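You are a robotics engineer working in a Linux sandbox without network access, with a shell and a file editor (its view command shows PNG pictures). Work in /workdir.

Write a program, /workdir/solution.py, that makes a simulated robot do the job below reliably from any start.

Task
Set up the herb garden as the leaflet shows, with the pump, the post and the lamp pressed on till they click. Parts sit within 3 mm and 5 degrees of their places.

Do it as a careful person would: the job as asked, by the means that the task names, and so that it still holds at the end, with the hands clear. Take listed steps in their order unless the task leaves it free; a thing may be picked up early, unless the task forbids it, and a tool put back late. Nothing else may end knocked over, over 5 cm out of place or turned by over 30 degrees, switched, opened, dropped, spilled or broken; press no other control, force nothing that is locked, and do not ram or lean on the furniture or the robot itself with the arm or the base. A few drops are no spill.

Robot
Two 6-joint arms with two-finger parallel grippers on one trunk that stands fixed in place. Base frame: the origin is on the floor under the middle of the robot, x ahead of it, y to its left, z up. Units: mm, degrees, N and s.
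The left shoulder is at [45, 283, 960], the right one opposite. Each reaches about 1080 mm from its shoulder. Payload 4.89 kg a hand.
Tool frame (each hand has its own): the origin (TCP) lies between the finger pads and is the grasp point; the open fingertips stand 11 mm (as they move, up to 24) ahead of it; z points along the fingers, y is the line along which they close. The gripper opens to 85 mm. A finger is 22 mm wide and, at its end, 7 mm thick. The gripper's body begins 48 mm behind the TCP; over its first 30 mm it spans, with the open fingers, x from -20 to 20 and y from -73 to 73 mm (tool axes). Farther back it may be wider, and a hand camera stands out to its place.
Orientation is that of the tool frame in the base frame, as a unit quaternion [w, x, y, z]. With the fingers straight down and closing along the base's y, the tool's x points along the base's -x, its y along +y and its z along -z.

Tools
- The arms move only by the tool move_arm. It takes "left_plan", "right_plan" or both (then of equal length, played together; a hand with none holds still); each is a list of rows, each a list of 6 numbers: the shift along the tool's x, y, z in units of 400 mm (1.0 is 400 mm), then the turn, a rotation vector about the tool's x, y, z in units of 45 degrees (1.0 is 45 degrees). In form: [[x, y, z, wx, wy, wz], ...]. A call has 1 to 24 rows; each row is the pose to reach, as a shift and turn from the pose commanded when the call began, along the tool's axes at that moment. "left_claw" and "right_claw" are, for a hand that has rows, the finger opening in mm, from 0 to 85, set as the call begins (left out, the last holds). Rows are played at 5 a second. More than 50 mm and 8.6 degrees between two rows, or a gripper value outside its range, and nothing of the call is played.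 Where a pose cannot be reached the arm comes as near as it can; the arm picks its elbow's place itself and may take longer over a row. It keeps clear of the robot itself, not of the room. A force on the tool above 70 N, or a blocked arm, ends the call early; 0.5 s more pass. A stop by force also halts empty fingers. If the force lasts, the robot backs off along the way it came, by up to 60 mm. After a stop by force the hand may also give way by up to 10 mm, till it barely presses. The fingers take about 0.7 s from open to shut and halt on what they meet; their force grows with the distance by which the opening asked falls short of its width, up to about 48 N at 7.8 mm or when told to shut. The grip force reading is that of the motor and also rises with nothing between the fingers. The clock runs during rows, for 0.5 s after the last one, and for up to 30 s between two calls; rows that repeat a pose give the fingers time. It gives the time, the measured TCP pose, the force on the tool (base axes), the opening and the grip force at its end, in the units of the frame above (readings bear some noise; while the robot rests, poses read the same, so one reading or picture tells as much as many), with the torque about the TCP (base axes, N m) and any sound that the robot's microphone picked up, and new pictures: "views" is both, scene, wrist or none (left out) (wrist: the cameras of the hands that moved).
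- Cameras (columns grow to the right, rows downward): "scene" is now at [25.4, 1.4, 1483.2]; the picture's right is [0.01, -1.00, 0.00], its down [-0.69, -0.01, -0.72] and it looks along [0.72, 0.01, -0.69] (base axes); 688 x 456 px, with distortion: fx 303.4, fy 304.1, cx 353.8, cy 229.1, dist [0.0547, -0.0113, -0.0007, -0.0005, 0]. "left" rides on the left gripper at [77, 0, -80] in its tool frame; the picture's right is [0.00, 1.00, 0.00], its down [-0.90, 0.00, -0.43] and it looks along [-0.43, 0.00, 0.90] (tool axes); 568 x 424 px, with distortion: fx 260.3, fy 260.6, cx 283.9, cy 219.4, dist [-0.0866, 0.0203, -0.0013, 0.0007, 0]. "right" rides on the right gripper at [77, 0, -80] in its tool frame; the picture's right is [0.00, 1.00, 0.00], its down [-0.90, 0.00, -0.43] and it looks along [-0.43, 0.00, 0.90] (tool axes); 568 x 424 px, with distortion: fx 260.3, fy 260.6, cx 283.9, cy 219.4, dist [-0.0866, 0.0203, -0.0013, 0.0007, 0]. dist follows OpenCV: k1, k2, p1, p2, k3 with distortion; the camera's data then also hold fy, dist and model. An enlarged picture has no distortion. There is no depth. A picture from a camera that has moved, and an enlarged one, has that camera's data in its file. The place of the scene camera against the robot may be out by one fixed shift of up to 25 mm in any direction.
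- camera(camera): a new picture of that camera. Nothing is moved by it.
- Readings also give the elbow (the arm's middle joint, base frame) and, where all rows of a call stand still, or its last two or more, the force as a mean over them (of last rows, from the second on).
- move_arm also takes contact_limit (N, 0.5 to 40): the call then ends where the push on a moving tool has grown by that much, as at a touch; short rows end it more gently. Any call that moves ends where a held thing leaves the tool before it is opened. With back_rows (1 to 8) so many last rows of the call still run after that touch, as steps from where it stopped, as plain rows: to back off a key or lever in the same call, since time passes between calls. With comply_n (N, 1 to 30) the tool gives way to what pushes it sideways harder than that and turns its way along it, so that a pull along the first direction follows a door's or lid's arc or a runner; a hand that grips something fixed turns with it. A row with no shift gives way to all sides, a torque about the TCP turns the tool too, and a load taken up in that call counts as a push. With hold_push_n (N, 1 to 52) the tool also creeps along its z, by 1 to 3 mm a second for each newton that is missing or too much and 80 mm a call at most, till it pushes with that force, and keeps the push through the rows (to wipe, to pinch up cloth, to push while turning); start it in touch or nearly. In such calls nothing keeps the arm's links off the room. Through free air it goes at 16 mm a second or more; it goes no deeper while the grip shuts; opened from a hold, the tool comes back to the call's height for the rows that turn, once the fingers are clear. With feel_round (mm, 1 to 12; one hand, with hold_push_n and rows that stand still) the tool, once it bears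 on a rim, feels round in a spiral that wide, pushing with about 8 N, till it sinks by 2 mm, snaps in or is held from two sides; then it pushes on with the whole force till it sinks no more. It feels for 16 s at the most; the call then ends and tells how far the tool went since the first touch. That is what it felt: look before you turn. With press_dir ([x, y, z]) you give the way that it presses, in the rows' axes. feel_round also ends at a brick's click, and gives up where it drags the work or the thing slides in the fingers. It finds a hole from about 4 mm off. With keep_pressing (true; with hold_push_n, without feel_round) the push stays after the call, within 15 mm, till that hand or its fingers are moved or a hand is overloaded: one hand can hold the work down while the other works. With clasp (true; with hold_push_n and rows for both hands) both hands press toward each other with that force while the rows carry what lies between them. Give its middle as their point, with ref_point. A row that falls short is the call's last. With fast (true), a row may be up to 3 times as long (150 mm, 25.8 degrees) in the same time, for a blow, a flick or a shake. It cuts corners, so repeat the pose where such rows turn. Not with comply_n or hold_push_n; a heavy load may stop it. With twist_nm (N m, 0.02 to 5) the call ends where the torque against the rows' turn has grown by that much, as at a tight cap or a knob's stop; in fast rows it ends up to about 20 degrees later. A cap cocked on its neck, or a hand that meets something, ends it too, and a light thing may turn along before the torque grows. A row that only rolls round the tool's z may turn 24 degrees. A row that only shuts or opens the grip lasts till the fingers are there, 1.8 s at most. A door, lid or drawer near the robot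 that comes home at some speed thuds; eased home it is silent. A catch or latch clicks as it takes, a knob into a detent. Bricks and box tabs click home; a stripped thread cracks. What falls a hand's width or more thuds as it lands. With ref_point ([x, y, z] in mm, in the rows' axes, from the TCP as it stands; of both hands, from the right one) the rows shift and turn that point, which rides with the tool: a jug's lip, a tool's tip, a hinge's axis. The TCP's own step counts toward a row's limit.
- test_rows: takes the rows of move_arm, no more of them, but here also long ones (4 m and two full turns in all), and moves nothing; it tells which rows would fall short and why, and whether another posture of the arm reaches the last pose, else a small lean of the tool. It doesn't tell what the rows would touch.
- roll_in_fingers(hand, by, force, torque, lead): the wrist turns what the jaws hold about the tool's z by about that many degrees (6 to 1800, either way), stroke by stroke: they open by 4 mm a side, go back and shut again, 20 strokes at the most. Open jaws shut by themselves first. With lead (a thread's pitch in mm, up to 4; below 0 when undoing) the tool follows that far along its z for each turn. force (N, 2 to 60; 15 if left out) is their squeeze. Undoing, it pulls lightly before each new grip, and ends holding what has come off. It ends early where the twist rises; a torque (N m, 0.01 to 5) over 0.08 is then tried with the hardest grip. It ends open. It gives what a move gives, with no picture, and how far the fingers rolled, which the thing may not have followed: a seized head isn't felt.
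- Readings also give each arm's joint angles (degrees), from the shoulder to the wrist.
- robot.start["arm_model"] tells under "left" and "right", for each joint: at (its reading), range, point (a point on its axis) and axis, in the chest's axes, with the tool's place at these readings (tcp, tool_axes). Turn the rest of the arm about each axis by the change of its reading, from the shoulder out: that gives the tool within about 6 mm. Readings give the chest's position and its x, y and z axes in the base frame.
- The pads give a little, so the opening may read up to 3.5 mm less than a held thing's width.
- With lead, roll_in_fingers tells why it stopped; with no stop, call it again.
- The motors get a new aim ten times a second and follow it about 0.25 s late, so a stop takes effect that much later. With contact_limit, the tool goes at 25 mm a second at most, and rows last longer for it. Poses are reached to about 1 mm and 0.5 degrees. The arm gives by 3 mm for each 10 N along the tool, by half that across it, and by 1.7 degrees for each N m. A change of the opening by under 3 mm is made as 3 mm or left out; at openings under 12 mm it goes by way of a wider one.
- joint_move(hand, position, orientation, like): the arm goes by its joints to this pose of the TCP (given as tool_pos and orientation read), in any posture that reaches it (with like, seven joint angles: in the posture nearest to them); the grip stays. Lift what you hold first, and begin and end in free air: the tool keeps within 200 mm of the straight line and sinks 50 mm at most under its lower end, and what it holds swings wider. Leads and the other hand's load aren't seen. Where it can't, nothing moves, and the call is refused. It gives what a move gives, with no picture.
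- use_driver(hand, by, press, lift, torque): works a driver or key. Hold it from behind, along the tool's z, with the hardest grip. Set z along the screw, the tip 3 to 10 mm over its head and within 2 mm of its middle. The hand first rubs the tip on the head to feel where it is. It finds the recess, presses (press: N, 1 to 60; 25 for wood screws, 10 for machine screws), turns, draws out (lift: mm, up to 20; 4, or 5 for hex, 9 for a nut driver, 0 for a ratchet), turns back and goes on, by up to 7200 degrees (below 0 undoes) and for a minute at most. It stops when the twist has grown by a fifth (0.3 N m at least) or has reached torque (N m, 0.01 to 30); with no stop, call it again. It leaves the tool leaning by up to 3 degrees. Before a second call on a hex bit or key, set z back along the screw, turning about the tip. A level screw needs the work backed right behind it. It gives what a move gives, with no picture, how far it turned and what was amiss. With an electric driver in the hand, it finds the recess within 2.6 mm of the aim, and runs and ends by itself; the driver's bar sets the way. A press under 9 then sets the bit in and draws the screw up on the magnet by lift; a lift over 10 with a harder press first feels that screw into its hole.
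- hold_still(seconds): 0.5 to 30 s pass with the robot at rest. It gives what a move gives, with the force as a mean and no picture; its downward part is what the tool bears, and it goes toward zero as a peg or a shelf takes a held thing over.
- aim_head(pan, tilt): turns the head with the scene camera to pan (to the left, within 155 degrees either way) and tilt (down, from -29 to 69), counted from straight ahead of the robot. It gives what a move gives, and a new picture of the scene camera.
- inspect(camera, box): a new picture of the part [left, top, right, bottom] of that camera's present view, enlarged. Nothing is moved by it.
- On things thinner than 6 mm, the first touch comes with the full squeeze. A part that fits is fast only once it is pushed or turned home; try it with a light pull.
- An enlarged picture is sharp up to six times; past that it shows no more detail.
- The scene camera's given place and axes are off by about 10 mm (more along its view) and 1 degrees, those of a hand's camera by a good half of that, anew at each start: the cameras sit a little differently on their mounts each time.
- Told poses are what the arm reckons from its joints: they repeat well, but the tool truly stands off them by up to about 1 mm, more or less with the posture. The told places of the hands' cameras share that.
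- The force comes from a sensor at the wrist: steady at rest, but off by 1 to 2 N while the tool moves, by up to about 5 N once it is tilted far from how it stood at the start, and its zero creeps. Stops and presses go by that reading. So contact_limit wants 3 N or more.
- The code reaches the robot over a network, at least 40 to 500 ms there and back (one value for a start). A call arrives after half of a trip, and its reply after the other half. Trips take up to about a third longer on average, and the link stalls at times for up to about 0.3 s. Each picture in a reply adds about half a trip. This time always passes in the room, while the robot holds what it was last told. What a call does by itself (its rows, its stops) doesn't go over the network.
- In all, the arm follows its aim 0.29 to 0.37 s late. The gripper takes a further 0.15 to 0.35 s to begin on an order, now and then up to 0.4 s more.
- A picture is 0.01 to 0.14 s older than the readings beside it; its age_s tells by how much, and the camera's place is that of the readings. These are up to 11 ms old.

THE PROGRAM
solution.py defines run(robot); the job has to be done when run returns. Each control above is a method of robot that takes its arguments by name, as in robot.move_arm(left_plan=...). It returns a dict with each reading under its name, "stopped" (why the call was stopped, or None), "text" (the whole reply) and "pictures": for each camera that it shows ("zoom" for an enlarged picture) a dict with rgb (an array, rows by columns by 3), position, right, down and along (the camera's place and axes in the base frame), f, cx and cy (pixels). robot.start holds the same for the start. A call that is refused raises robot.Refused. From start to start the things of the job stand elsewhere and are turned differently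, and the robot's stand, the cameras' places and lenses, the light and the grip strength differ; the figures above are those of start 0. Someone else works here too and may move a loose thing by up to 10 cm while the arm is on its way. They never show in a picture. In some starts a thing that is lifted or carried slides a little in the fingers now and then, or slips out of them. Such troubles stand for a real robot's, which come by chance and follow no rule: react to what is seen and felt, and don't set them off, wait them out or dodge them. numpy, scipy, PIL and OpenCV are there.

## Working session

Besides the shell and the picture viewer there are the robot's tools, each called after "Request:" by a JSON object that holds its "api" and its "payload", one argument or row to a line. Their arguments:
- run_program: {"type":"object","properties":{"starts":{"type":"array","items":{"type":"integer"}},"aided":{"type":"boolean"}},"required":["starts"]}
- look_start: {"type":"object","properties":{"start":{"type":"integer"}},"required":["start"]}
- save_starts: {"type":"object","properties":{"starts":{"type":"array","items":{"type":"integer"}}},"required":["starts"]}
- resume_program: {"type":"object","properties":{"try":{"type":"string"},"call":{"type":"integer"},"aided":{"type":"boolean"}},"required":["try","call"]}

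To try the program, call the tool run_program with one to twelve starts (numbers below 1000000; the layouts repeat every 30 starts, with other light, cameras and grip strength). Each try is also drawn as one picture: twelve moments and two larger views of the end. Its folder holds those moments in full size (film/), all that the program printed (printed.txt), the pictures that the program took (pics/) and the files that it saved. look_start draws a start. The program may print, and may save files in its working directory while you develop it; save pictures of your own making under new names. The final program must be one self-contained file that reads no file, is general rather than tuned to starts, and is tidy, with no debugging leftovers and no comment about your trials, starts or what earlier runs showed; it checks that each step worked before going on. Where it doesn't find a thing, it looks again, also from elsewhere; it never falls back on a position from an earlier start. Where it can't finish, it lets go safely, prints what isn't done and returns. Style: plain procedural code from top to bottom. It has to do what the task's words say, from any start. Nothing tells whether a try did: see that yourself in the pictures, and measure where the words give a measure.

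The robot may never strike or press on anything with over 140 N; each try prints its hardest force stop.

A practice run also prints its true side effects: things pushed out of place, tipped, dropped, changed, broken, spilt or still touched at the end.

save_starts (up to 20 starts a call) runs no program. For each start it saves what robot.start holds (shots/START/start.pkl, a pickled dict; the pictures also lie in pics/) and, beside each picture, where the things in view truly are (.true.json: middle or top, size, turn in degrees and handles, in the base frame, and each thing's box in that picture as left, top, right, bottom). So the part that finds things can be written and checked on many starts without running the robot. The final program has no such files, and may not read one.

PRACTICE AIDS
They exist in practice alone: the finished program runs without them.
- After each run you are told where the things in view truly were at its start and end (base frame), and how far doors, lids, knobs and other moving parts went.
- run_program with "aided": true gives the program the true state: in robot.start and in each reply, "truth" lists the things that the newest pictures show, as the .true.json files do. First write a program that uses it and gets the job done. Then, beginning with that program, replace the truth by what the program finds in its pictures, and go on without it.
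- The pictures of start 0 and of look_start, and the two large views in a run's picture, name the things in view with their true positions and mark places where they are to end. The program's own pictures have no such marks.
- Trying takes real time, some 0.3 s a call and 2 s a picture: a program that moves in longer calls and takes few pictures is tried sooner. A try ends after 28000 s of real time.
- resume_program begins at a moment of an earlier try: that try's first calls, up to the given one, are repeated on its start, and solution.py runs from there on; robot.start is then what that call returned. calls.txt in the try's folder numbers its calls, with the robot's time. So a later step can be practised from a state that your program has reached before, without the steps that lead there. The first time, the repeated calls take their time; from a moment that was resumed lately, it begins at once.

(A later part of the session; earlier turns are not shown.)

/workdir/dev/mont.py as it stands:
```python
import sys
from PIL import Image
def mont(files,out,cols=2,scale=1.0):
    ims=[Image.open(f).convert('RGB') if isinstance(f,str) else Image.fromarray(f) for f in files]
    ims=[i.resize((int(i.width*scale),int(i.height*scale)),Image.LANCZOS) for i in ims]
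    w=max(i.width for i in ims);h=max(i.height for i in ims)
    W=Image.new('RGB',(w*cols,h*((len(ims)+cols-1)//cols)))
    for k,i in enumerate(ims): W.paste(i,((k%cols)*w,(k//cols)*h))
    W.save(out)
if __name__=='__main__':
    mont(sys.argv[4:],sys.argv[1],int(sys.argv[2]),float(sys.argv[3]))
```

```bash
cd /workdir; cat src/b_camera.py src/c_fit.py
```

```text
# ---------------------------------------------------------------- cameras and edge fitting

DRAWN_MOUNT = shift(77, 0, -80) @ turn('y', -25.5) @ turn('z', 90)
FREE, FIXED = 50, .001
LEVELLED = (FREE, FREE, 1, .1, .1, FREE)


def camera(picture):
    return picture['tool'] @ MOUNT[picture['hand']]


def project(picture, points):
    d = apply(inv(camera(picture)), points)
    return (d[..., :2] / np.maximum(d[..., 2:], 1) * picture['f'] + picture['centre']).astype('f4')


def sample(image, pixels):
    """Image values at any array of pixel positions; NaN outside the image."""
    rows = pixels.reshape(-1, 2)
    padded = np.resize(rows, (len(rows) // 1024 + 1, 1024, 2)).astype('f4')
    values = cv2.remap(image, padded, None, cv2.INTER_LINEAR, borderValue=(np.nan,) * 4)
    return values.reshape((-1,) + image.shape[2:])[:len(rows)].reshape(pixels.shape[:-1] + image.shape[2:])


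def prepared(hand, shot):
    told = pose(shot['position'], np.c_[shot['right'], shot['down'], shot['along']])
    rgb = shot['rgb'].astype('f4')
    return {'hand': hand, 'tool': told @ inv(DRAWN_MOUNT), 'f': shot['f'], 'centre': np.array([shot['cx'], shot['cy']]),
            'rgb': rgb, 'soft': cv2.GaussianBlur(np.sqrt(rgb + 4), (0, 0), .8), 'maps': {}}


def blanked(picture, bodies):
    """The picture without the pixels that some convex bodies (arrays of points) cover."""
    cover = np.zeros(picture['rgb'].shape[:2], 'u1')
    for points in bodies:
        points = points[apply(inv(camera(picture)), points)[:, 2] > 10]
        if len(points) > 2:
            cv2.fillConvexPoly(cover, cv2.convexHull(project(picture, points).astype('i4')), 1)
    blank = np.where(cv2.dilate(cover, np.ones((5, 5))) > 0, np.nan, 1).astype('f4')[..., None]
    return dict(picture, rgb=picture['rgb'] * blank, soft=picture['soft'] * blank, maps={})


def without_fingers(picture, width):
    tip, y = fingertip(width), width / 2
    corners = np.array([(11, y, tip - 3), (7, y, tip - 1), (11, y + 7, tip - 3), (11, y, tip - 38), (8, y + 14, tip - 21),
                        (14, y + 20, tip - 45), (18, y + 24, tip - 60), (14, y, tip - 60)])
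    return blanked(picture, [apply(picture['tool'], np.vstack([corners * (1, side, 1), corners * (-1, side, 1)]))
                             for side in (1, -1)])


def snap(hand, target, span, fingers=False):
    """An enlarged picture from a hand's camera that covers span mm around the target."""
    lens = NOW['robot'].start['pictures'][hand]
    size = np.array(lens['rgb'].shape[1::-1], float)
    d = apply(inv(tool(hand) @ MOUNT[hand]), target)
    half = size / 2 * np.clip(span / d[2] * lens['f'] / size[0], 1 / 6, 1)
    middle = np.clip(d[:2] / d[2] * lens['f'] + [lens['cx'], lens['cy']], half, size - half)
    box = [int(round(v)) for v in np.r_[middle - half, middle + half]]
    picture = prepared(hand, act('inspect', camera=hand, box=box)['pictures']['zoom'])
    return picture if fingers else without_fingers(picture, opening(hand))


def aimed(target, distance, orientation):
    """The tool pose from which the camera sees the target clear of the fingers."""
    seen = apply(DRAWN_MOUNT @ turn('x', 12), (0, 0, distance))
    return pose(target) @ orientation @ pose(-seen)


def look(hand, target, distance, span, count, earlier=()):
    """Pictures of a target from reachable, unobstructed viewpoints that differ from each other and earlier ones."""
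    leans = [np.eye(4)] + [turn('z', a) @ turn('y', b) @ turn('z', -a) for a in range(0, 360, 45) for b in (14, 28, 42)]
    poses = np.array([aimed(target, distance * k, lean @ pointing_down(yaw))
                      for k in (1, 1.3) for lean in leans for yaw in range(0, 360, 30)])
    poses = poses[reachable(hand, poses, 5, 150)]
    solids = obstacles(hand)
    poses = poses[clearance(hand, poses, gripper_balls(85), solids + [solid(np.eye(4), (0, 0, TABLE), (3000, 3000, 85))]) > 15]
    if not len(poses):
        return []
    eyes = (poses @ DRAWN_MOUNT)[:, :3, 3]
    sight = gaps(target + unit(eyes - target)[:, None] * np.arange(60, 200, 15)[:, None], solids).min(1)
    merit = np.minimum(sight, 25) - .05 * norm(eyes - target, axis=1) - np.maximum(angle_between(eyes - target, UP) - 28, 0)
    pictures = []
    for _ in range(count):
        novelty = np.full(len(poses), 55.)
        for other in list(earlier) + pictures:
            apart = angle_between(eyes - target, camera(other)[:3, 3] - target)
            novelty = np.minimum(novelty, apart + .2 * angle_between(poses[:, :3, 0], other['tool'][:3, 0]))
        spins = wrist_spin(hand, np.vstack([poses, [tool(hand)]]))
        effort = .03 * np.abs(spins[:-1] - spins[-1]) + .01 * norm(poses[:, :3, 3] - tool(hand)[:3, 3], axis=1)
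        travel(hand, poses[np.argmax(merit + novelty - effort)], 85)
        pictures.append(snap(hand, target, span))
    return pictures


# ---------------------------------------------------------------- outlines: rows of (point, tangent) in a thing's frame

def line(start, end, step=5):
    start, end = np.array(start, float), np.array(end, float)
    count = max(2, int(norm(end - start) / step))
    return np.c_[start + (np.arange(count)[:, None] + .5) / count * (end - start), np.tile(unit(end - start), (count, 1))]


def ring(centre, radius, count=20):
    angle = (np.arange(count) + .5) * 2 * np.pi / count
    outward = np.c_[np.cos(angle), np.sin(angle), 0 * angle]
    return np.c_[centre + radius * outward, np.cross(UP, outward)]


def frame(centre, a, b, radius=0, step=5):
    """A level rectangle with half sides a and b and rounded corners."""
    rows = [line((radius - a, s * b, 0), (a - radius, s * b, 0), step) for s in (1, -1)]
    rows += [line((s * a, radius - b, 0), (s * a, b - radius, 0), step) for s in (1, -1)]
    if radius:
        corners = ring(0, radius, 16)
        corners[:, :2] += np.sign(corners[:, :2]) * [a - radius, b - radius]
        rows.append(corners)
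    return np.vstack(rows) + np.r_[centre, 0, 0, 0]


FINGER = np.vstack([line(a, b, 1.5) for a, b in [
    ((-10.4, 42.8, -25.7), (-10.4, 42.8, -1.7)), ((7.6, 42.35, 9.3), (-2.4, 42.35, 9.3)), ((11.6, 44, 6.8), (11.6, 48, 6.8)),
    ((11.6, 49.2, 4.3), (11.6, 49.2, -1.7)), ((7.6, 56.15, -13.7), (7.6, 56.15, -24.7)),
    ((-10.4, 43.3, -27.2), (-10.4, 44.7, -27.2))]])
FINGERS = np.vstack([FINGER, FINGER * [1, -1, 1, 1, -1, 1]])


def nearest_edges(picture, T, rows, reach):
    """For each outline row: its normal in the picture, the pixels along it to a clear edge, and that edge's weight."""
    pixels = project(picture, apply(T, rows[:, :3]))
    along = unit(project(picture, apply(T, rows[:, :3] + rows[:, 3:] / 2)) - pixels)
    normals = along[:, ::-1] * [1, -1]
    steps = np.arange(-np.ceil(reach) - 1, np.ceil(reach) + 1.1, .5)
    spots = pixels[:, None] + steps[:, None] * normals[:, None]
    profile = sum(sample(picture['soft'], spots + k * along[:, None]) for k in (-1.5, 0, 1.5)) / 3
    slope = norm(profile[:, 2:] - profile[:, :-2], axis=2)
    seen = np.isfinite(slope[:, slope.shape[1] // 2])
    slope = np.nan_to_num(slope, nan=99)
    before, middle, after = slope[:, :-2], slope[:, 1:-1], slope[:, 2:]
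    merit = np.sqrt(middle) * (middle > before) * (middle >= after) * (middle < 99) * np.exp(-.5 * (steps[2:-2] / reach) ** 2)
    best = np.arange(len(rows)), merit.argmax(1)
    offsets = steps[2:-2][best[1]] + .25 * (before - after)[best] / np.minimum((before - 2 * middle + after)[best], -1e-6)
    return normals, offsets, seen * (merit[best] > 0) * np.clip((middle[best] - .08) / .3, 0, 1), seen


def edge_equations(picture, T, rows, reach):
    """Weighted linear equations for a small shift and turn of a thing in its own frame."""
    normals, offsets, weights, _ = nearest_edges(picture, T, rows, reach)
    relative = inv(camera(picture)) @ T
    d = apply(relative, rows[:, :3])
    pull = picture['f'] / d[:, 2:] * np.c_[normals, -(normals * d[:, :2]).sum(1) / d[:, 2]] @ relative[:3, :3]
    return np.c_[pull, np.radians(np.cross(rows[:, :3], pull))], offsets, weights


def refine(pictures, T, outline, slack, reaches=(6, 4, 3, 2, 1.5)):
    """Fit a pose to the edges in the pictures; slack is how far it may move along and about its own axes."""
    prior, moved = 1 / np.square(slack), np.zeros(6)
    for reach in reaches:
        parts = [edge_equations(p, T, outline(apply(inv(T), camera(p)[:3, 3])), reach) for p in pictures]
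        matrix, offsets, weights = (np.concatenate(column) for column in zip(*parts))
        step = np.zeros(6)
        for scale in reach * np.array([1, .6, .4, .3, .3]):
            weighted = matrix.T * weights / (1 + ((offsets - matrix @ step) / scale) ** 2) / 4
            step = np.linalg.solve(weighted @ matrix + np.diag(prior), weighted @ offsets - prior * moved)
        moved += step
        T = T @ pose(step[:3], Rotation.from_rotvec(step[3:], degrees=True).as_matrix())
    return T


def support(pictures, T, outline):
    """The share of an outline that lies on clear edges."""
    hits, total = 0, 1e-9
    for p in pictures:
        _, offsets, weights, seen = nearest_edges(p, T, outline(apply(inv(T), camera(p)[:3, 3])), 1.5)
        hits, total = hits + (weights * np.exp(-.5 * offsets ** 2)).sum(), total + seen.sum()
    return hits / max(total, 25)


def match_fingers(picture):
    """Find where the camera sits on its mount from the look of the open fingers."""
    hand = picture['hand']
    MOUNT[hand] = DRAWN_MOUNT
    view = apply(inv(DRAWN_MOUNT), FINGERS[:, :3])
    inner = apply(inv(DRAWN_MOUNT), np.where(FINGERS[:, 1:2] > 0, 1, -1) * [0, 47, 0] + [2, 0, -10])
    inward = np.cross(view, FINGERS[:, 3:] @ DRAWN_MOUNT[:3, :3])
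    inward = unit(inward * (inward * (inner - view)).sum(1, keepdims=True))
    moves = grid(np.arange(-18, 18.1), np.arange(-18, 18.1), np.arange(-18, 18.1, 3))
    light = np.minimum(picture['soft'].mean(2), 9)
    outside, inside = (sample(light, project(picture, apply(camera(picture), view + k * inward - moves[:, None])))
                       for k in (-1.2, 1.2))
    MOUNT[hand] = DRAWN_MOUNT @ pose(moves[np.argmax(np.nan_to_num(outside - inside).mean(1))])
    seen = refine([picture], picture['tool'], lambda eye: FINGERS, [FREE] * 3 + [2] * 3, (6, 4, 3, 2, 2))
    MOUNT[hand] = inv(seen) @ camera(picture)
    return support([picture], picture['tool'], lambda eye: FINGERS)
```

```bash
cd /workdir; cat src/d_things.py src/f_hold.py
```

```text
# ---------------------------------------------------------------- the things
# Tank, deck and lamp share their axes when assembled: x along the tank, y toward the socket.
# Their origins lie in the middle of the rim, of the plate's top and of the lamp bar's top.
# A round part and the post have their origin in the middle of the foot.

LEVEL = {'tank': 824.2, 'deck': 754.5, 'rack': 748.2, 'card': 735.}
SOCKET = np.array([0., 80., 0.])
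HOLES = [(-85, 24), (0, 24), (85, 24), (-42.5, -26), (42.5, -26)]
FILL_HOLE = (103, -30)
PLACE = {'pump': (-100.3, -27.4, -81.8), 'deck': (0, 0, 4.5), 'post': (0, 80, -34.2), 'lamp': (0, 0, 180.3)}    # in the tank
SUNK = {'green': 48, 'yellow': 48, 'plug': 41, 'dome': 0, 'cap': 12}                                  # below the deck's top
BASKET = [(9.7, 0), (13.5, 48), (17, 48), (17, 57.5)]
PROFILE = {'green': BASKET, 'yellow': BASKET,
           'plug': [(8, 0), (10.3, 42), (10.3, 64)],
           'dome': [(20, 0), (19.6, 23), (18.6, 27.5), (16.7, 31), (13, 33.5), (8, 35)],
           'cap': [(9.3, 0), (10, 12), (15, 12), (15, 14), (12.5, 14.5), (12.5, 27.5)],
           'pump': [(17, 0), (17, 39.5), (14, 41), (14, 67.5)]}
MARKS = {'green': [(12, 58)], 'yellow': [(12, 58)], 'plug': [], 'dome': [(18.6, 0)], 'cap': [], 'pump': [(17, 27)]}
BLOCKS = {'lamp': [((0, 0, -6), (119.5, 24.5, 5.5)), ((0, 58, -8), (15.6, 33.5, 6.5)), ((0, 80, -24.2), (16, 12, 9.7))],
          'post': [((0, 0, 190), (10, 6, 10)), ((0, 0, 105), (10, 6, 75)), ((0, 0, 15), (10, 6, 15))]}
FLAT = {'tank': np.vstack([frame((0, 0, 0), 135, 65, 15), frame((0, 0, 0), 132, 62, 12), frame(SOCKET, 10.2, 6.2, 0, 2),
                           line((-18, 93, 0), (18, 93, 0), 3)] + [line((x, 68, 0), (x, 93, 0), 3) for x in (-18, 18)]),
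        'deck': np.vstack([frame((0, 0, 0), 135, 65, 15, 8), ring(FILL_HOLE + (0,), 10.2)] + [ring(h + (0,), 13.75) for h in HOLES]),
        'rack': np.vstack([frame((0, 0, 0), 140, 125, 0, 8), ring((-108, 90, 0), 10.3, 12)]
                          + [ring((x, y, 0), r, 8) for x in range(-108, 109, 54) for y, r in ((-95, 12), (-40, 9))]),
        'card': frame((0, 0, 0), 145, 145, 0, 8)}
# Boxes (centre, half sides, corner radius) that the hands keep clear of.
BULK = {'tank': [((0, y, -47), (135, 1.5, 47)) for y in (-63.5, 63.5)] + [((x, 0, -47), (1.5, 65, 47)) for x in (-133.5, 133.5)]
        + [((0, 79, -47), (18, 14, 47)), ((0, 0, -90), (135, 65, 4))],
        'deck': [((0, 0, -6), (120, 50, 6), 15), ((0, -26, 8.7), (6, 19, 8.7))],
        'rack': [((0, 0, -9), (140, 125, 9)), ((0, 90, 11), (17, 13, 11)), ((100, 90, 5), (0, 0, 5), 6)],
        'card': [((0, 0, -2), (145, 145, 2))],
        'leaflet': [((148, 0, -30), (152, 214, 34))],
        'corner': [((0, -1020, 0), (3000, 1000, 3000))], **BLOCKS}
# Tops on which a small part may come to rest: half sides and height.
TOPS = {'rack': (140, 125, 0), 'card': (145, 145, 0), 'tank': (132, 62, -88), 'deck': (135, 65, 0)}


def size_of(kind):
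    """Largest radius and height of a round part."""
    return np.max(PROFILE[kind], 0)


def middle_of(kind, T):
    return apply(T, (0, 0, size_of(kind)[1] / 2 if kind in PROFILE else 0))


def sight_lines(rows, eye):
    return rows[:, None, :3] + unit(eye - rows[:, :3])[:, None] * np.r_[1, 2:70:2.][:, None]


def round_outline(kind, eye):
    """The edges of a round part that show from an eye in its own frame."""
    radii, heights = np.transpose(PROFILE[kind])
    corners = np.vstack([(0, 0), PROFILE[kind], (0, heights[-1])])
    normals = unit(np.diff(corners, axis=0))[:, ::-1] * [1, -1]
    across = ring(0, 1, 28)[:, :3] @ eye
    facing = normals[:, :1] * (across - corners[:-1, :1]) + normals[:, 1:] * (eye[2] - corners[:-1, 1:]) > 0
    rows = [ring((0, 0, z), r, 28) for r, z in MARKS[kind]]
    for k, (r, z) in enumerate(PROFILE[kind]):
        sharp = normals[k, 0] * normals[k + 1, 1] - normals[k, 1] * normals[k + 1, 0] > .9
        rows.append(ring((0, 0, z), r, 28)[(facing[k] != facing[k + 1]) | (sharp & facing[k])])
        cosine = (r - normals[k + 1, 1] * (eye[2] - z) / max(normals[k + 1, 0], 1e-6)) / (norm(eye[:2]) + 1e-6)
        if abs(cosine) < 1 and k + 1 < len(radii) and heights[k + 1] > z + 2:
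            for angle in np.arctan2(eye[1], eye[0]) + np.arccos(cosine) * np.array([1, -1]):
                ends = [(a * np.cos(angle), a * np.sin(angle), b) for a, b in corners[k + 1:k + 3]]
                rows.append(line(*ends, 3))
    rows = np.vstack(rows)
    rays = sight_lines(rows, eye)
    return rows[(norm(rays[..., :2], axis=2) > np.interp(rays[..., 2], heights, radii, 0, 0) - .3).all(1)]


def block_outline(kind, eye):
    """The edges of a thing made of boxes that show from an eye in its own frame."""
    rows = []
    for centre, half in BLOCKS[kind]:
        for axis in range(3):
            for signs in grid((-1, 1), (-1, 1)):
                rows.append(line(*(centre + np.insert(signs, axis, end) * half for end in (-1, 1)), 4))
    rows = np.vstack(rows)
    solids = [solid(np.eye(4), *block) for block in BLOCKS[kind]]
    return rows[gaps(sight_lines(rows, eye), solids).min(1) > -.1]


def flat_outline(kind, eye):
    """The edges of a top; for the tank also the pump's seat, for the deck also the plate's lower edges."""
    rows = FLAT[kind]
    if kind == 'tank':
        seat = ring(PLACE['pump'], 20, 28)
        at_rim = seat[:, :3] + (eye - seat[:, :3]) * (seat[:, 2:3] / (seat[:, 2:3] - eye[2]))
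        return np.vstack([rows, seat[(np.abs(at_rim[:, :2]) < (130, 60)).all(1)]])
    if kind == 'deck':
        border = frame((0, 0, -4), 135, 65, 15, 8)
        outward = border[:, :2] - np.clip(border[:, :2], (-120, -50), (120, 50))
        return np.vstack([rows, border[(unit(outward) * (eye - border[:, :3])[:, :2]).sum(1) > .2 * eye[2]]])
    return rows


def outline_of(kind):
    shape = flat_outline if kind in FLAT else round_outline if kind in PROFILE else block_outline
    return lambda eye: shape(kind, eye)


def moved(outline, T):
    """An outline as it appears in a frame in which the thing has the pose T."""
    def rows_from(eye):
        rows = outline(apply(inv(T), eye))
        return np.c_[apply(T, rows[:, :3]), rows[:, 3:] @ T[:3, :3].T]
    return rows_from


def corners_of(name, T):
    """For each box of a large thing, its corners."""
    return [apply(T, box[0] + grid(*[(-1, 1)] * 3) * np.add(box[1], [*box[2:] * 2, 0, 0, 0][:3])) for box in BULK[name]]


def part_solid(kind, T):
    radius, height = size_of(kind)
    return solid(T, (0, 0, height / 2), (0, 0, height / 2), radius)


def obstacles(hand, without=None):
    """All that a hand has to keep clear of, but for one thing (a name or a part)."""
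    solids = [solid(np.eye(4), (0, 0, TABLE - 50), (3000, 3000, 50 if 'rack' in WORLD else 260))]
    solids += [solid(T, *box) for name, T in WORLD.items() if name != without for box in BULK[name]]
    solids += [part_solid(part['kind'], part['pose']) for part in PARTS if part is not without]
    return solids + [solid(tool(OTHER[hand]), (20, 0, -125), (50, 30, 135), 45)]

# ---------------------------------------------------------------- choosing holds

SQUEEZE = {'green': 3, 'yellow': 3, 'plug': 1.7, 'dome': 1.7, 'cap': 5}     # all else is held with full force
# Heights on a round part: of the fingertips in a hold from the top (and their rise with its slant), of a hold from the side.
GRIP = {'green': (47.5, 4, 20), 'yellow': (47.5, 4, 20), 'plug': (53, 4, 22), 'dome': (8, 6, 12), 'cap': (16, 7, 0),
        'pump': (49, 4, 17)}
# How far over its place a part is lined up, and how far it then sinks before it meets its seat.
HOVER = {'green': 58, 'yellow': 58, 'plug': 60, 'dome': 20, 'cap': 20, 'pump': 22, 'deck': 22, 'post': 43, 'lamp': 28, 'tank': 12}


def holds(kind, way='top'):
    """All holds on a thing from its top, side or foot: tool poses in its frame, widths, and how awkward they are."""
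    slants = (0, 12, -12, 24, -24, 36, -36)
    if kind in PROFILE:
        tips, rise, waist = GRIP[kind]
        radii, heights = np.transpose(PROFILE[kind])
        if way == 'top':
            width = 2 * np.interp(tips + 5, heights, radii)
            rows = [((0, 0, tips + rise * np.tan(np.radians(abs(s)))), 0, width, yaw, s, 0) for s in slants for yaw in range(0, 360, 15)]
        elif way == 'side':
            width = 2 * np.interp(waist + 8, heights, radii)
            rows = [((0, 0, waist), min(width / 2 - 4, 9) - abs(s) / 6, width, yaw, s, side)
                    for s in slants for side in (90, -90) for yaw in range(0, 360, 10)]
        else:
            width = 2 * np.interp(10, heights, radii)
            rows = [((0, 0, 11 if kind == 'cap' else 14), 0, width, yaw, s, 180) for s in slants for yaw in range(0, 360, 15)]
    else:
        pinches = {'tank': [((0, 77.5, -15), 12, 31, 0)],
                   'deck': [((0, -26, 10), 6, 12, 90), ((0, -26, 10), 6, 38, 0)],
                   'post': [((0, 0, 188), 12, 12, 0), ((0, 0, 188), 12, 20, 90)],
                   'lamp': [((0, y, -8), 9, 32, 90) for y in (76, 52)]}[kind]
        rows = [(point, depth - abs(s) / 8, width, yaw + flip, s, 0) for point, depth, width, yaw in pinches
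                for flip in (0, 180) for s in slants]
    tools = np.array([pose(point) @ pointing_down(yaw, slant + base) @ shift(0, 0, depth - fingertip(width))
                      for point, depth, width, yaw, slant, base in rows])
    awkward = np.array([abs(row[4]) for row in rows], float)
    if kind == 'lamp':
        awkward += 14 * (tools[:, 1, 0] < 0) + np.array([6 * (row[0][1] < 70) for row in rows])
    return tools, np.array([row[2] for row in rows], float), awkward


def symmetries(kind):
    """The turns of a thing about its own axis that make no difference."""
    return np.array([turn('z', yaw) for yaw in range(0, 360, 15 if kind in PROFILE else 180 if kind == 'post' else 360)])


def raised(poses, height):
    lifted = np.array(poses)
    lifted[..., 2, 3] += height
    return lifted


def backed(poses, distance):
    """Tool poses drawn back from a hold: as nearly upward as the jaws allow."""
    jaws = poses[..., :3, 1]
    result = np.array(poses)
    result[..., :3, 3] += distance * unit(UP - jaws * jaws[..., 2:])
    return result


def room_at(hand, poses, width, spread, solids, floor=0):
    """Clearance, up to 8 mm, of a hand on its way down to each pose; -50 where it cannot get there."""
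    room = np.where(reachable(hand, poses, 4) & reachable(hand, backed(poses, 65), 0), 8., -50)
    for distance, grip in [(0, width), (0, width + spread)] + [(d, width + spread) for d in (6, 20, 40, 65)]:
        live = room > -12
        if live.any():
            gap = clearance(hand, backed(poses[live], max(distance, floor)), gripper_balls(grip), solids)
            room[live] = np.minimum(room[live], gap + 6 * (distance + floor == 0))
    return room


def least_strain(hand, kind, places, tools, awkward):
    """For each place of a thing, the awkwardness of the easiest of some holds that reaches it."""
    options = (symmetries(kind)[:, None] @ tools).reshape(-1, 4, 4)
    poses = (raised(places, HOVER[kind] + 25)[:, None] @ options).reshape(-1, 4, 4)
    possible = reachable(hand, poses, 8, 165).reshape(len(places), -1)
    return np.where(possible, np.resize(awkward, len(options)), 99).min(1)


def placeable(hand, kind, place, tools, widths):
    """For each hold, the clearance with which the hand can best put the thing in its place."""
    if kind in PROFILE and len(tools) > 24:
        return np.repeat(placeable(hand, kind, place, tools[::24], widths[::24]), 24)
    return np.array([placings(hand, kind, place, hold, width)[1].max() for hold, width in zip(tools, widths)])


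def placings(hand, kind, place, hold, width):
    """The tool poses that put a held thing in its place, and the clearance of each."""
    poses = place @ symmetries(kind) @ hold
    room = room_at(hand, poses, width, 8, obstacles(hand, kind), 10)
    return poses, np.where(reachable(hand, raised(poses, HOVER[kind] + 20), 3), room, -50)


def hold_options(hand, thing, kind, T, place=None):
    """Holds on a thing that lies at T, with their widths, finger spreads and merits."""
    way = 'top' if T[2, 2] > .8 else 'foot' if T[2, 2] < -.8 else 'side'
    tools, widths, awkward = holds(kind, way)
    poses = T @ tools
    lean = angle_between(poses[:, :3, 2], -UP)
    merit = -.1 * np.maximum(awkward, lean) - .003 * np.abs(wrist_spin(hand, poses)) - 100 * (lean > 42)
    if place is not None and way == 'top':
        merit += np.minimum(placeable(hand, kind, place, tools, widths) - 5, 0) * 2
    solids, rooms = obstacles(hand, thing), np.full((2, len(tools)), -50.)
    for width in set(widths):
        rows = (widths == width) & (merit > -60)
        for k, spread in enumerate((16, 8)):
            rooms[k, rows] = room_at(hand, poses[rows], width, spread, solids) - 2 * k if rows.any() else 0
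    return tools, widths, np.array([16, 8])[rooms.argmax(0)], merit + rooms.max(0)
```

```bash
cd /workdir; cat src/e_find.py; cat dev/rec.py dev/lib.py dev/c1.py
```

```text
# ---------------------------------------------------------------- finding things

def ramp(values, low, high):
    return np.clip((values - low) / (high - low), 0, 1)


def learn_colours(pictures):
    """Take the bare table's colour as the reference for a camera."""
    logs = np.log(np.concatenate([p['rgb'][::4, ::4].reshape(-1, 3) for p in pictures]) + 6)
    logs = logs[logs[:, 0] - logs[:, 2] > .2]
    wood = np.median(logs[logs.mean(1) > np.median(logs.mean(1))], 0)
    WOOD[pictures[0]['hand']] = wood - wood.mean()


def likeness(picture, kind):
    """For each pixel, from 0 to 1, how well its colour suits a kind of thing."""
    if not picture['maps']:
        r, g, b = np.moveaxis(cv2.GaussianBlur(np.log(picture['rgb'] + 6), (0, 0), 1) - WOOD[picture['hand']], 2, 0)
        blue, green, light = b - r, g - (r + b) / 2, (r + g + b) / 3
        light = light - np.nanpercentile(np.r_[light[::4, ::4].ravel(), 0], 75)
        grey = ramp(blue, .65, .5) * ramp(green, .16, .08)
        maps = {'green': ramp(green, .07, .18) * ramp(green + .45 * blue, .1, .2),
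                'yellow': ramp(blue, -.12, -.3) * ramp(green + .25 * blue, -.03, .03) * ramp(green + .45 * blue, .2, .1),
                'plug': ramp(light, -.75, -1.1) * ramp(blue, .05, -.05) * ramp(green, .1, .03),
                'dome': grey * ramp(blue + 3.9 * green, .05, .13) * ramp(blue, -.05, .03) * ramp(light, -1.2, -.8),
                'cap': ramp(blue, .6, 1),
                'pump': np.maximum(ramp(blue, .5, .8), ramp(blue, 0, .12) * ramp(light, -.55, -.85)) * ramp(green, .1, .03),
                'post': ramp(blue, -.4, -.7) * ramp(green + .25 * blue, -.05, -.15),
                'lamp': grey * ramp(blue, .06, .14) * ramp(light, -.3, -.05),
                'leaflet': ramp(blue, .1, .2) * ramp(light, -1.1, -.7),
                'table': ramp(blue, .2, .12) * ramp(light, -1.2, -.8)}
        picture['maps'] = {name: values.astype('f4') for name, values in maps.items()}
    return picture['maps'][kind]


def scan(layer, template, attitudes, low, high, cell):
    """Slide a template over an area in each attitude. Returns the locally best poses and their scores, best first.

    layer(points) rates a level grid of points; template(attitude) gives points and their weights.
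    """
    templates = [template(A) for A in attitudes]
    edge = int(max(np.abs(points[:, :2]).max() for points, _ in templates) / cell) + 2
    nx, ny = ((np.array(high) - low) / cell).astype(int) + 1
    floor = grid(np.arange(-edge, nx + edge), np.arange(-edge, ny + edge), [0]).reshape(nx + 2 * edge, -1, 3) * cell + [*low, 0]
    layers, best, which = {}, np.full((nx, ny), -9.), np.zeros((nx, ny), int)
    for k, (points, weights) in enumerate(templates):
        total = 0
        for (i, j, z), weight in zip(np.round(points / [cell, cell, 4]).astype(int) + [edge, edge, 0], weights.tolist()):
            if z not in layers:
                layers[z] = layer(floor + 4 * z * UP)
            total = total + weight * layers[z][i:i + nx, j:j + ny]
        which[total.real > best] = k
        best = np.maximum(best, total.real)
    peaks = np.argwhere(best == ndimage.maximum_filter(best, int(24 / cell) | 1))
    peaks = sorted(peaks.tolist(), key=lambda p: -best[p[0], p[1]])[:30]
    return [(shift(low[0] + i * cell, low[1] + j * cell, 0) @ attitudes[which[i, j]], best[i, j]) for i, j in peaks]


def votes(pictures, kind):
    """A layer function: how well the pictures agree that points have the colour of a kind."""
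    def layer(points):
        values = np.array([sample(likeness(p, kind), project(p, points)) for p in pictures])
        return ((np.nansum(values, 0) / np.maximum(np.isfinite(values).sum(0), min(len(pictures), 1.3))) ** 2).astype('f4')
    return layer


def region(inside, outside):
    weights = np.r_[np.full(len(inside), 1 / len(inside)), np.full(len(outside), -1 / len(outside))]
    return lambda A: (apply(A, np.vstack([inside[:, :3], outside[:, :3]])), weights)


def find_flat(pictures, kind, low, high):
    """The pose of the tank, deck, rack or card, from the directions of edges in the plane of its top."""
    def layer(points):
        total = 0
        for p in pictures:
            view = cv2.GaussianBlur(sample(p['soft'], project(p, points)), (0, 0), .6)
            slope = np.nan_to_num(np.gradient(view, axis=0) + 1j * np.gradient(view, axis=1))
            double = (slope ** 2).sum(2)
            total = total + double / (np.abs(double) + .04)
        return ndimage.gaussian_filter(total / len(pictures), .7).astype('c8')

    def template(A):
        rows = FLAT[kind][::2]
        tangents = rows[:, 3:] @ A[:3, :3].T
        return apply(A, rows[:, :3]), -(tangents[:, 0] - 1j * tangents[:, 1]) ** 2 / len(rows)

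    found = scan(layer, template, [flat(LEVEL[kind] * UP, yaw) for yaw in range(0, 360, 3)], low, high, 3)
    starts = [T @ turn('z', angle) for T, _ in found[:3] for angle in (0, 180)]
    return best_fit(pictures, kind, starts, (FREE, FREE, 2, 1, 1, FREE) if kind == 'deck' else LEVELLED)


def best_fit(pictures, kind, starts, slack, reaches=(6, 4, 3, 2, 1.5)):
    fits = [refine(pictures, T, outline_of(kind), slack, reaches) for T in starts]
    scores = [support(pictures, T, outline_of(kind)) for T in fits]
    return fits[np.argmax(scores)], max(scores)


def find_lamp(pictures, low, high):
    inside = np.vstack([grid(range(-110, 111, 20), (-14, 14), [-4]), grid((-7, 7), (38, 53, 68, 83), [-4])])
    outside = np.vstack([grid(range(-110, 111, 20), [-37], [-8]), grid((-105, -80, -55, -32, 32, 55, 80, 105), [37], [-8]),
                         grid((-131, 131), (-12, 12), [-8]), grid((-30, 30), (55, 70, 85), [-8])])
    rests = [(752, 15), (761, 8), (772, 0)]
    attitudes = [flat(z * UP, yaw) @ turn('x', tilt) for yaw in range(0, 360, 4) for z, tilt in rests]
    found = scan(votes(pictures, 'lamp'), region(inside, outside), attitudes, low, high, 4)
    starts = [flat((*T[:2, 3], z), yaw_of(T)) @ turn('x', tilt) @ turn('y', roll)
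              for T, _ in found[:1] for z, tilt in rests for roll in (-6, 0, 6)]
    return best_fit(pictures, 'lamp', starts, [FREE] * 3 + [8] * 3, (9, 7, 5, 4, 3, 2, 1.5))


def find_leaflet(pictures, low, high):
    inside, outside = (frame((148, 0, 0), 148 + k, 210 + k, 0, 35) for k in (-7, 9))
    attitudes = [flat((TABLE + 3) * UP, yaw) @ turn('y', -62) for yaw in range(-45, 46, 3)]
    return scan(votes(pictures, 'leaflet'), region(inside, outside), attitudes, low, high, 6)[0]


def find_corner(pictures):
    """The front right corner of the table."""
    bare = votes(pictures, 'table')(grid(range(450, 1000, 5), range(-750, 250, 5), [TABLE]).reshape(110, 200, 3)) > .3
    front = 450 + 5 * np.argmax(bare[:, 70:].mean(1) > .3)
    return shift(front, -750 + 5 * np.argmax(bare[50:].mean(0) > .3), TABLE)


def levels_at(spot):
    """The heights at which a small part near a spot may rest."""
    levels, covered = [], False
    for name in set(TOPS) & set(WORLD):
        beyond = (np.abs(apply(inv(WORLD[name]), (*spot, WORLD[name][2, 3]))[:2]) - TOPS[name][:2]).max()
        levels += [round(WORLD[name][2, 3] + TOPS[name][2])] * bool(beyond < 15)
        covered = covered or beyond < -25
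    return sorted(levels + [TABLE] * (not covered))


def attitudes_of(kind, level):
    """The ways in which a round part can rest on a level, in groups; each has its middle over the origin."""
    height = size_of(kind)[1]
    tilt = {'green': 81.4, 'yellow': 81.4, 'plug': 87, 'cap': 101}.get(kind, 90)
    axle = max(r * np.sin(np.radians(tilt)) - (z - height / 2) * np.cos(np.radians(tilt)) for r, z in PROFILE[kind])
    ways = [(0, height / 2), (180, height / 2), (tilt, axle)]
    if abs(level - LEVEL['rack']) < 4 and kind not in ('dome', 'pump'):
        ways += [(0, height / 2 - 13)]
    if level == TABLE and kind == 'pump':
        ways += [(68, 27), (114, 27)]
    return [[flat((level + z) * UP, yaw) @ turn('y', tilt) @ shift(0, 0, -height / 2)
             for yaw in range(0, 360, 15 if tilt % 180 else 360)] for tilt, z in ways]


def contrast(pictures, kind, T):
    """How much more the colour of a kind shows just inside a round part's outline than around it."""
    hull = apply(T, np.vstack([ring((0, 0, z), r, 16)[:, :3] for r, z in PROFILE[kind]]))
    total = np.zeros(4)
    for p in pictures:
        corners = cv2.convexHull(project(p, hull))[:, 0]
        lengths = np.r_[0, np.cumsum(norm(corners - np.roll(corners, -1, 0), axis=1))]
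        border = np.transpose([np.interp(np.linspace(0, lengths[-1], 41), lengths, np.r_[c, c[0]]) for c in corners.T])
        outward = unit(np.diff(border, axis=0))[:, ::-1] * [1, -1] * p['f'] / norm(camera(p)[:3, 3] - T[:3, 3])
        inner, outer = (sample(likeness(p, kind), (border[1:] + border[:-1]) / 2 + k * outward) for k in (-3.5, 3))
        total += [np.nansum(inner), np.isfinite(inner).sum(), np.nansum(outer), np.isfinite(outer).sum()]
    return total[0] / max(total[1], 30) - total[2] / max(total[3], 30)


def belief(pictures, kind, T):
    return (support(pictures, T, outline_of(kind)) + contrast(pictures, kind, T)) / 2


def settle(pictures, kind, T, reaches=(4, 3, 2, 1.5)):
    """Fit a round part that stands or lies near a pose."""
    slack = (4, 4, 1, .5, .5, FIXED) if abs(T[2, 2]) > .95 else (2, 4, 4, 8, 4, FIXED)
    return refine(pictures, T, outline_of(kind), slack, reaches)


def find_round(pictures, kind, low, high, count):
    """The likeliest parts of a round kind in an area, as (pose, belief), best first."""
    radius, height = size_of(kind)
    inside = np.vstack([ring((0, 0, z), np.interp(z, *np.transpose(PROFILE[kind])[::-1]) - 4, 6)
                        for z in np.linspace(5, height - 5, 4)])
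    outside = np.vstack([ring((0, 0, z), radius + 6, 10) for z in (4, height / 2, height - 4)]
                        + [ring((0, 0, z), radius / 2, 3) for z in (-7, height + 7)])
    layer, template = votes(pictures, kind), region(inside, outside)
    levels = {level for spot in grid(*np.linspace(low, high, 7).T) for level in levels_at(spot)}
    attitudes = [A for level in levels for group in attitudes_of(kind, level) for A in group[::2]]
    found = []
    for rough, score in scan(layer, template, attitudes, low, high, 2.5)[:2 * count + 2]:
        spot = middle_of(kind, rough)[:2]
        if score < .1:
            break
        starts = [scan(layer, template, half, spot - 16, spot + 16, 2)[0][0] for level in levels_at(spot)
                  for group in attitudes_of(kind, level) for half in (group[:12], group[12:]) if half]
        fits = [settle(pictures, kind, T) for T in starts]
        best = middle_of(kind, max(fits, key=lambda T: belief(pictures, kind, T)))
        fits += [settle(pictures, kind, shift(*best[:2], T[2, 3])) for T in starts if T[2, 2] > .99]
        beliefs = [belief(pictures, kind, T) + .04 * (T[2, 2] > .95) for T in fits]
        found.append((settle(pictures, kind, fits[np.argmax(beliefs)]), max(beliefs)))
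    found.sort(key=lambda fit: -fit[1])
    return [(T, score) for k, (T, score) in enumerate(found)
            if all(norm(middle_of(kind, T) - middle_of(kind, U)) > 1.8 * radius for U, _ in found[:k])]


def uncluttered(pictures, names=('tank', 'leaflet', 'post')):
    """The pictures without the large things, which hide small parts or look like them."""
    bodies = [np.vstack(corners_of(name, WORLD[name])) for name in names if name in WORLD]
    return [blanked(p, bodies) for p in pictures]

import pickle
from PIL import Image
class Rec:
    def __init__(s, robot):
        s.r = robot; s.start = robot.start; s.Refused = robot.Refused; s.log = []; s.last = dict(robot.start)
        s.keep('start', {}, robot.start)
    def keep(s, name, kw, r):
        d = {k: v for k, v in r.items() if k not in('pictures','text')}
        d['pictures'] = {c: {a: b for a, b in p.items() if a != 'rgb'} for c, p in (r.get('pictures') or {}).items()}
        for c, p in (r.get('pictures') or {}).items():
            fn = f'p{len(s.log):03d}_{c}.png'; d['pictures'][c]['file'] = fn
            Image.fromarray(p['rgb']).save(fn, compress_level=1)
        d['state'] = {k: v for k, v in {**s.last, **d}.items() if k.startswith(('left_', 'right_')) or k == 'time'}
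        d['mount'] = {k: v.copy() for k, v in MOUNT.items()}; d['world'] = {k: np.copy(v) for k, v in WORLD.items()}; d['parts'] = [dict(p) for p in PARTS]
        s.log.append((name, kw, d))
        with open('log.pkl', 'ab') as f: pickle.dump(s.log[-1], f)
    def __getattr__(s, name):
        f = getattr(s.r, name)
        def g(**kw):
            r = f(**kw); s.keep(name, kw, r)
            s.last.update({k: v for k, v in r.items() if k != 'pictures'})
            return r
        return g
import sys,glob,pickle,os,time; sys.path.insert(0,'/workdir/dev')
from PIL import Image
from mont import mont
for f in sorted(glob.glob('/workdir/src/*.py')): exec(compile(open(f).read(),f,'exec'))
np.set_printoptions(precision=2,suppress=True,linewidth=170)
def log(run):
    out=[]
    with open(run+'/log.pkl','rb') as f:
        while True:
            try: out.append(pickle.load(f))
            except EOFError: return out
def pic(run,L,i):
    n,kw,d=L[i]; p=dict(d['pictures']['zoom']); p['rgb']=np.array(Image.open(run+'/'+p['file']))
    q=prepared(kw['camera'],p); q['call']=i; q['state']=d['state']; return q
def pics(run):
    L=log(run); return [pic(run,L,i) for i,(n,kw,d) in enumerate(L) if n=='inspect' and kw['camera']!='scene']
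def truths(run):
    seen={}
    for n,kw,d in log(run):
        for t in d.get('truth') or []: seen[(t['name'],tuple(t['centre']))]=t
    return list(seen.values())
def u8(p): return np.clip(p['rgb'],0,255).astype('u1')
def dots(im,p,P,col=(255,0,255),k=1):
    for u,v in (project(p,P)+.5)*k-.5:
        if abs(u)<1e4 and abs(v)<1e4: cv2.circle(im,(int(u*8),int(v*8)),5,col,-1,cv2.LINE_AA,3)
    return im
RUNS={s:'/workdir/runs/%03d_start%d'%(14 if s==0 else 15 if s<=10 else 16 if s<=20 else 17,s) for s in range(30)}
TR=pickle.load(open('/workdir/dev/truth.pkl','rb'))
def tr(s,name): return [t for t in TR[s] if name in t['name']]
def vec(D): return np.r_[D[:3,3],Rotation.from_matrix(D[:3,:3]).as_rotvec(degrees=True)]
def mv(h): return vec(inv(DRAWN_MOUNT)@MOUNT[h])
def plane(p,T,w,h,res=2,g=20):
    u,v=np.meshgrid(np.arange(-w*res,w*res+1)/res,-np.arange(-h*res,h*res+1)/res)
    im=np.nan_to_num(sample(p['rgb'],project(p,apply(T,np.stack([u,v,0*u],-1))))).astype('u1'); o=im.copy()
    if not g: return im
    for a in range(-(w//g)*g,w+1,g):
        cv2.line(o,(int((a+w)*res),0),(int((a+w)*res),9999),(255,0,255) if a==0 else (0,255,255),1); cv2.putText(im,str(a),(int((a+w)*res)+1,10),0,.33,(255,0,0))
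    for a in range(-(h//g)*g,h+1,g):
        cv2.line(o,(0,int((h-a)*res)),(9999,int((h-a)*res)),(255,0,255) if a==0 else (0,255,255),1); cv2.putText(im,str(a),(0,int((h-a)*res)-1),0,.33,(255,0,0))
    return (.7*im+.3*o).astype('u1')
def tri(obs):
    M=0;b=0
    for p,uv in obs:
        C=camera(p); d=unit(C[:3,:3]@np.r_[(np.array(uv)-p['centre'])/p['f'],1]); N=np.eye(3)-np.outer(d,d); M=M+N; b=b+N@C[:3,3]
    return np.linalg.solve(M,b)
def onz(p,uv,z):
    C=camera(p); d=C[:3,:3]@np.r_[(np.array(uv)-p['centre'])/p['f'],1]; return C[:3,3]+d*(z-C[2,3])/d[2]
def calib(s,P): match_fingers(P[0]); match_fingers(P[9])
def u8(p): return np.clip(np.nan_to_num(p['rgb'],nan=128),0,255).astype('u1')
def survey(s):
    P=pics(RUNS[s]); calib(s,P)
    return [p if i in(0,9) else without_fingers(p,85) for i,p in enumerate(P)]

def overlay(p,kind,T,span=110,size=220,extra=()):
    c=project(p,middle_of(kind,T)); k=size/(span*p['f']/norm(camera(p)[:3,3]-T[:3,3]))
    M=np.array([[k,0,size/2-k*c[0]],[0,k,size/2-k*c[1]]]); im=cv2.warpAffine(u8(p),M,(size,size),flags=cv2.INTER_CUBIC)
    for kind,T,col in [(kind,T,(255,0,255))]+list(extra):
        rows=outline_of(kind)(apply(inv(T),camera(p)[:3,3]))
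        for u,v in project(p,apply(T,rows[:,:3]))@M[:,:2].T+M[:,2]:
            if abs(u)<1e4 and abs(v)<1e4: cv2.circle(im,(int(u*8),int(v*8)),5,col,-1,cv2.LINE_AA,3)
    return im
def obstacles(hand):
    I=np.eye(4)
    return [solid(I,(885,-280,830),(35,65,105)),solid(I,(1200,0,850),(190,400,170)),solid(I,(0,-1570,900),(560,1000,500))]
def run(robot):
    rb=Rec(robot); NOW.update(robot.start,robot=rb,sounds=[])
    for h in SIDE: MOUNT[h]=DRAWN_MOUNT
    t=[t for t in robot.start['truth'] if t['name']=='garden tank'][0]; c=apply(flat([*t['centre'][:2],825],t['yaw']),(0,-14,0))
    park('left')
    for h,mid,views in(('right',(810,-255,750),[(0,12,470),(65,5,460),(0,-6,430),(-65,5,460)]),('left',(800,370,750),[(0,12,450),(60,5,430),(-60,5,430)])):
        travel(h,shift(660,130*SIDE[h],1040)@pointing_down(0,-14),85); snap(h,apply(tool(h),(0,0,-5)),150)
        for k,(yaw,lean,d) in enumerate(views):
            travel(h,aimed(np.array(mid),d,pointing_down(yaw,lean)),85)
            snap(h,mid,1.42*d)
        m=np.array([980,40,830]); travel(h,aimed(m,520,pointing_down(-20*SIDE[h],35))); snap(h,m,800)
        look(h,c,300,420,3)
        park(h)
    for h in SIDE:
        travel(h,shift(400,330*SIDE[h],1090)@pointing_down(0,-50)); rb.camera(camera=h)
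    for pan,tilt in((0,7),(-62,25),(-45,7),(65,30)):
        rb.aim_head(pan=pan,tilt=tilt)
```

```bash
cd /workdir; cat dev/t4.py dev/t6.py; cat build.sh
```

```text
exec(open('/workdir/dev/lib.py').read())
NAMES={'green':'green','yellow':'yellow','plug':'plug','dome':'dome','cap':'stopper','pump':'pump'}
COUNT={'green':3,'yellow':2,'plug':5,'dome':5,'cap':1,'pump':1}
for s in map(int,sys.argv[1:]):
    P=survey(s); R=P[1:6]; L=P[10:14]; learn_colours(R); learn_colours(L); t0=time.time(); out=[]; WORLD.clear(); PARTS.clear()
    WORLD['tank']=find_flat(R+L,'tank',(620,-150),(1020,250))[0]; WORLD['rack']=find_flat(R,'rack',(650,-430),(950,-130))[0]
    WORLD['deck']=find_flat(L,'deck',(600,150),(950,560))[0]; WORLD['card'],cs=find_flat(L,'card',(650,200),(950,560))
    WORLD['post']=WORLD['rack']@shift(0,90,-13); WORLD['leaflet']=find_leaflet([P[5],P[13]],(900,-250),(1300,350))[0]
    WORLD['lamp']=find_lamp(L,(750,150),(1080,580))[0]; WORLD['corner']=find_corner(R+[without_fingers(P[0],85)])
    R=uncluttered(R)
    for k,n in COUNT.items():
        F=find_round(R,k,(570,-620),(1100,60),n); ts=tr(s,NAMES[k]); o=k[:3]+':'
        for j,(T,sc) in enumerate(F[:n+1]):
            c=middle_of(k,T); tilt=angle_between(T[:3,2],UP); t=min(ts,key=lambda t:norm(c-t['centre'])) if ts else None
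            ok=t and norm(c-t['centre'])<5.5 and abs(tilt-t['tilt'])<12
            if j<n: PARTS.append({'kind':k,'pose':T,'fitted':False})
            if j>=n-1 or not ok: o+=' '+('|' if j==n else '')+'%d'%(sc*100)+('' if ok or j==n else '[%d,%d,%d t%d%s]'%(*c,tilt,' vs %d,%d,%d t%d'%(*t['centre'],t['tilt']) if t and norm(c-t['centre'])<25 else ''))
        out.append(o+'!'*(len(F)<n))
    pickle.dump((WORLD,PARTS),open('/workdir/dev/w%d.pkl'%s,'wb'))
    print(s,' '.join(out),'%.0fs'%(time.time()-t0),flush=True)
exec(open('/workdir/dev/lib.py').read())
def setup(s):
    W,Pa=pickle.load(open('/workdir/dev/w%d.pkl'%s,'rb')); WORLD.clear(); WORLD.update(W); PARTS[:]=Pa
    for h in SIDE: NOW[h+'_tool_pos']=[490,340*SIDE[h],1090]; NOW[h+'_orientation']=[0,0,1,0]; NOW[h+'_opening']=85
if __name__=='__main__':
  for s in map(int,sys.argv[1:]):
    setup(s); o=[]; t0=time.time()
    for part in PARTS:
        t,w,sp,m=hold_options('right',part,part['kind'],part['pose']); k=m.argmax(); lean=angle_between((part['pose']@t[k])[:3,2],-UP)
        if m[k]<5.5: o.append('%s(%d,%d) %.0f l%d'%(part['kind'],*part['pose'][:2,3],m[k],lean))
    st=[]
    for kind,h in(('deck','left'),('post','right'),('lamp','left')):
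        t,w,sp,m=hold_options(h,kind,kind,WORLD[kind]); ok=m>-2
        st.append((kind,round(m.max()),int(least_strain(h,kind,(WORLD['tank']@pose(PLACE[kind]))[None],t[ok],holds(kind)[2][ok])[0]) if ok.any() else None))
    t,w,a=holds('green'); pl=np.array([WORLD['tank']@shift(*h,-44) for h in HOLES+[FILL_HOLE]])
    hs=[int(least_strain(h,'green',pl,t[::24],a[::24]).max()) for h in SIDE]
    t,w,a=holds('pump'); ps=[int(least_strain(h,'pump',(WORLD['tank']@pose(PLACE['pump']))[None],t[::24],a[::24])[0]) for h in SIDE]
    print(s,'holes',hs,'pump',ps,*st,'|',*o,'%.0fs'%(time.time()-t0),flush=True)
#!/bin/bash
# ./build.sh files... -> solution.py
cd /workdir; cat "$@" > solution.py; python3 -m py_compile solution.py
```

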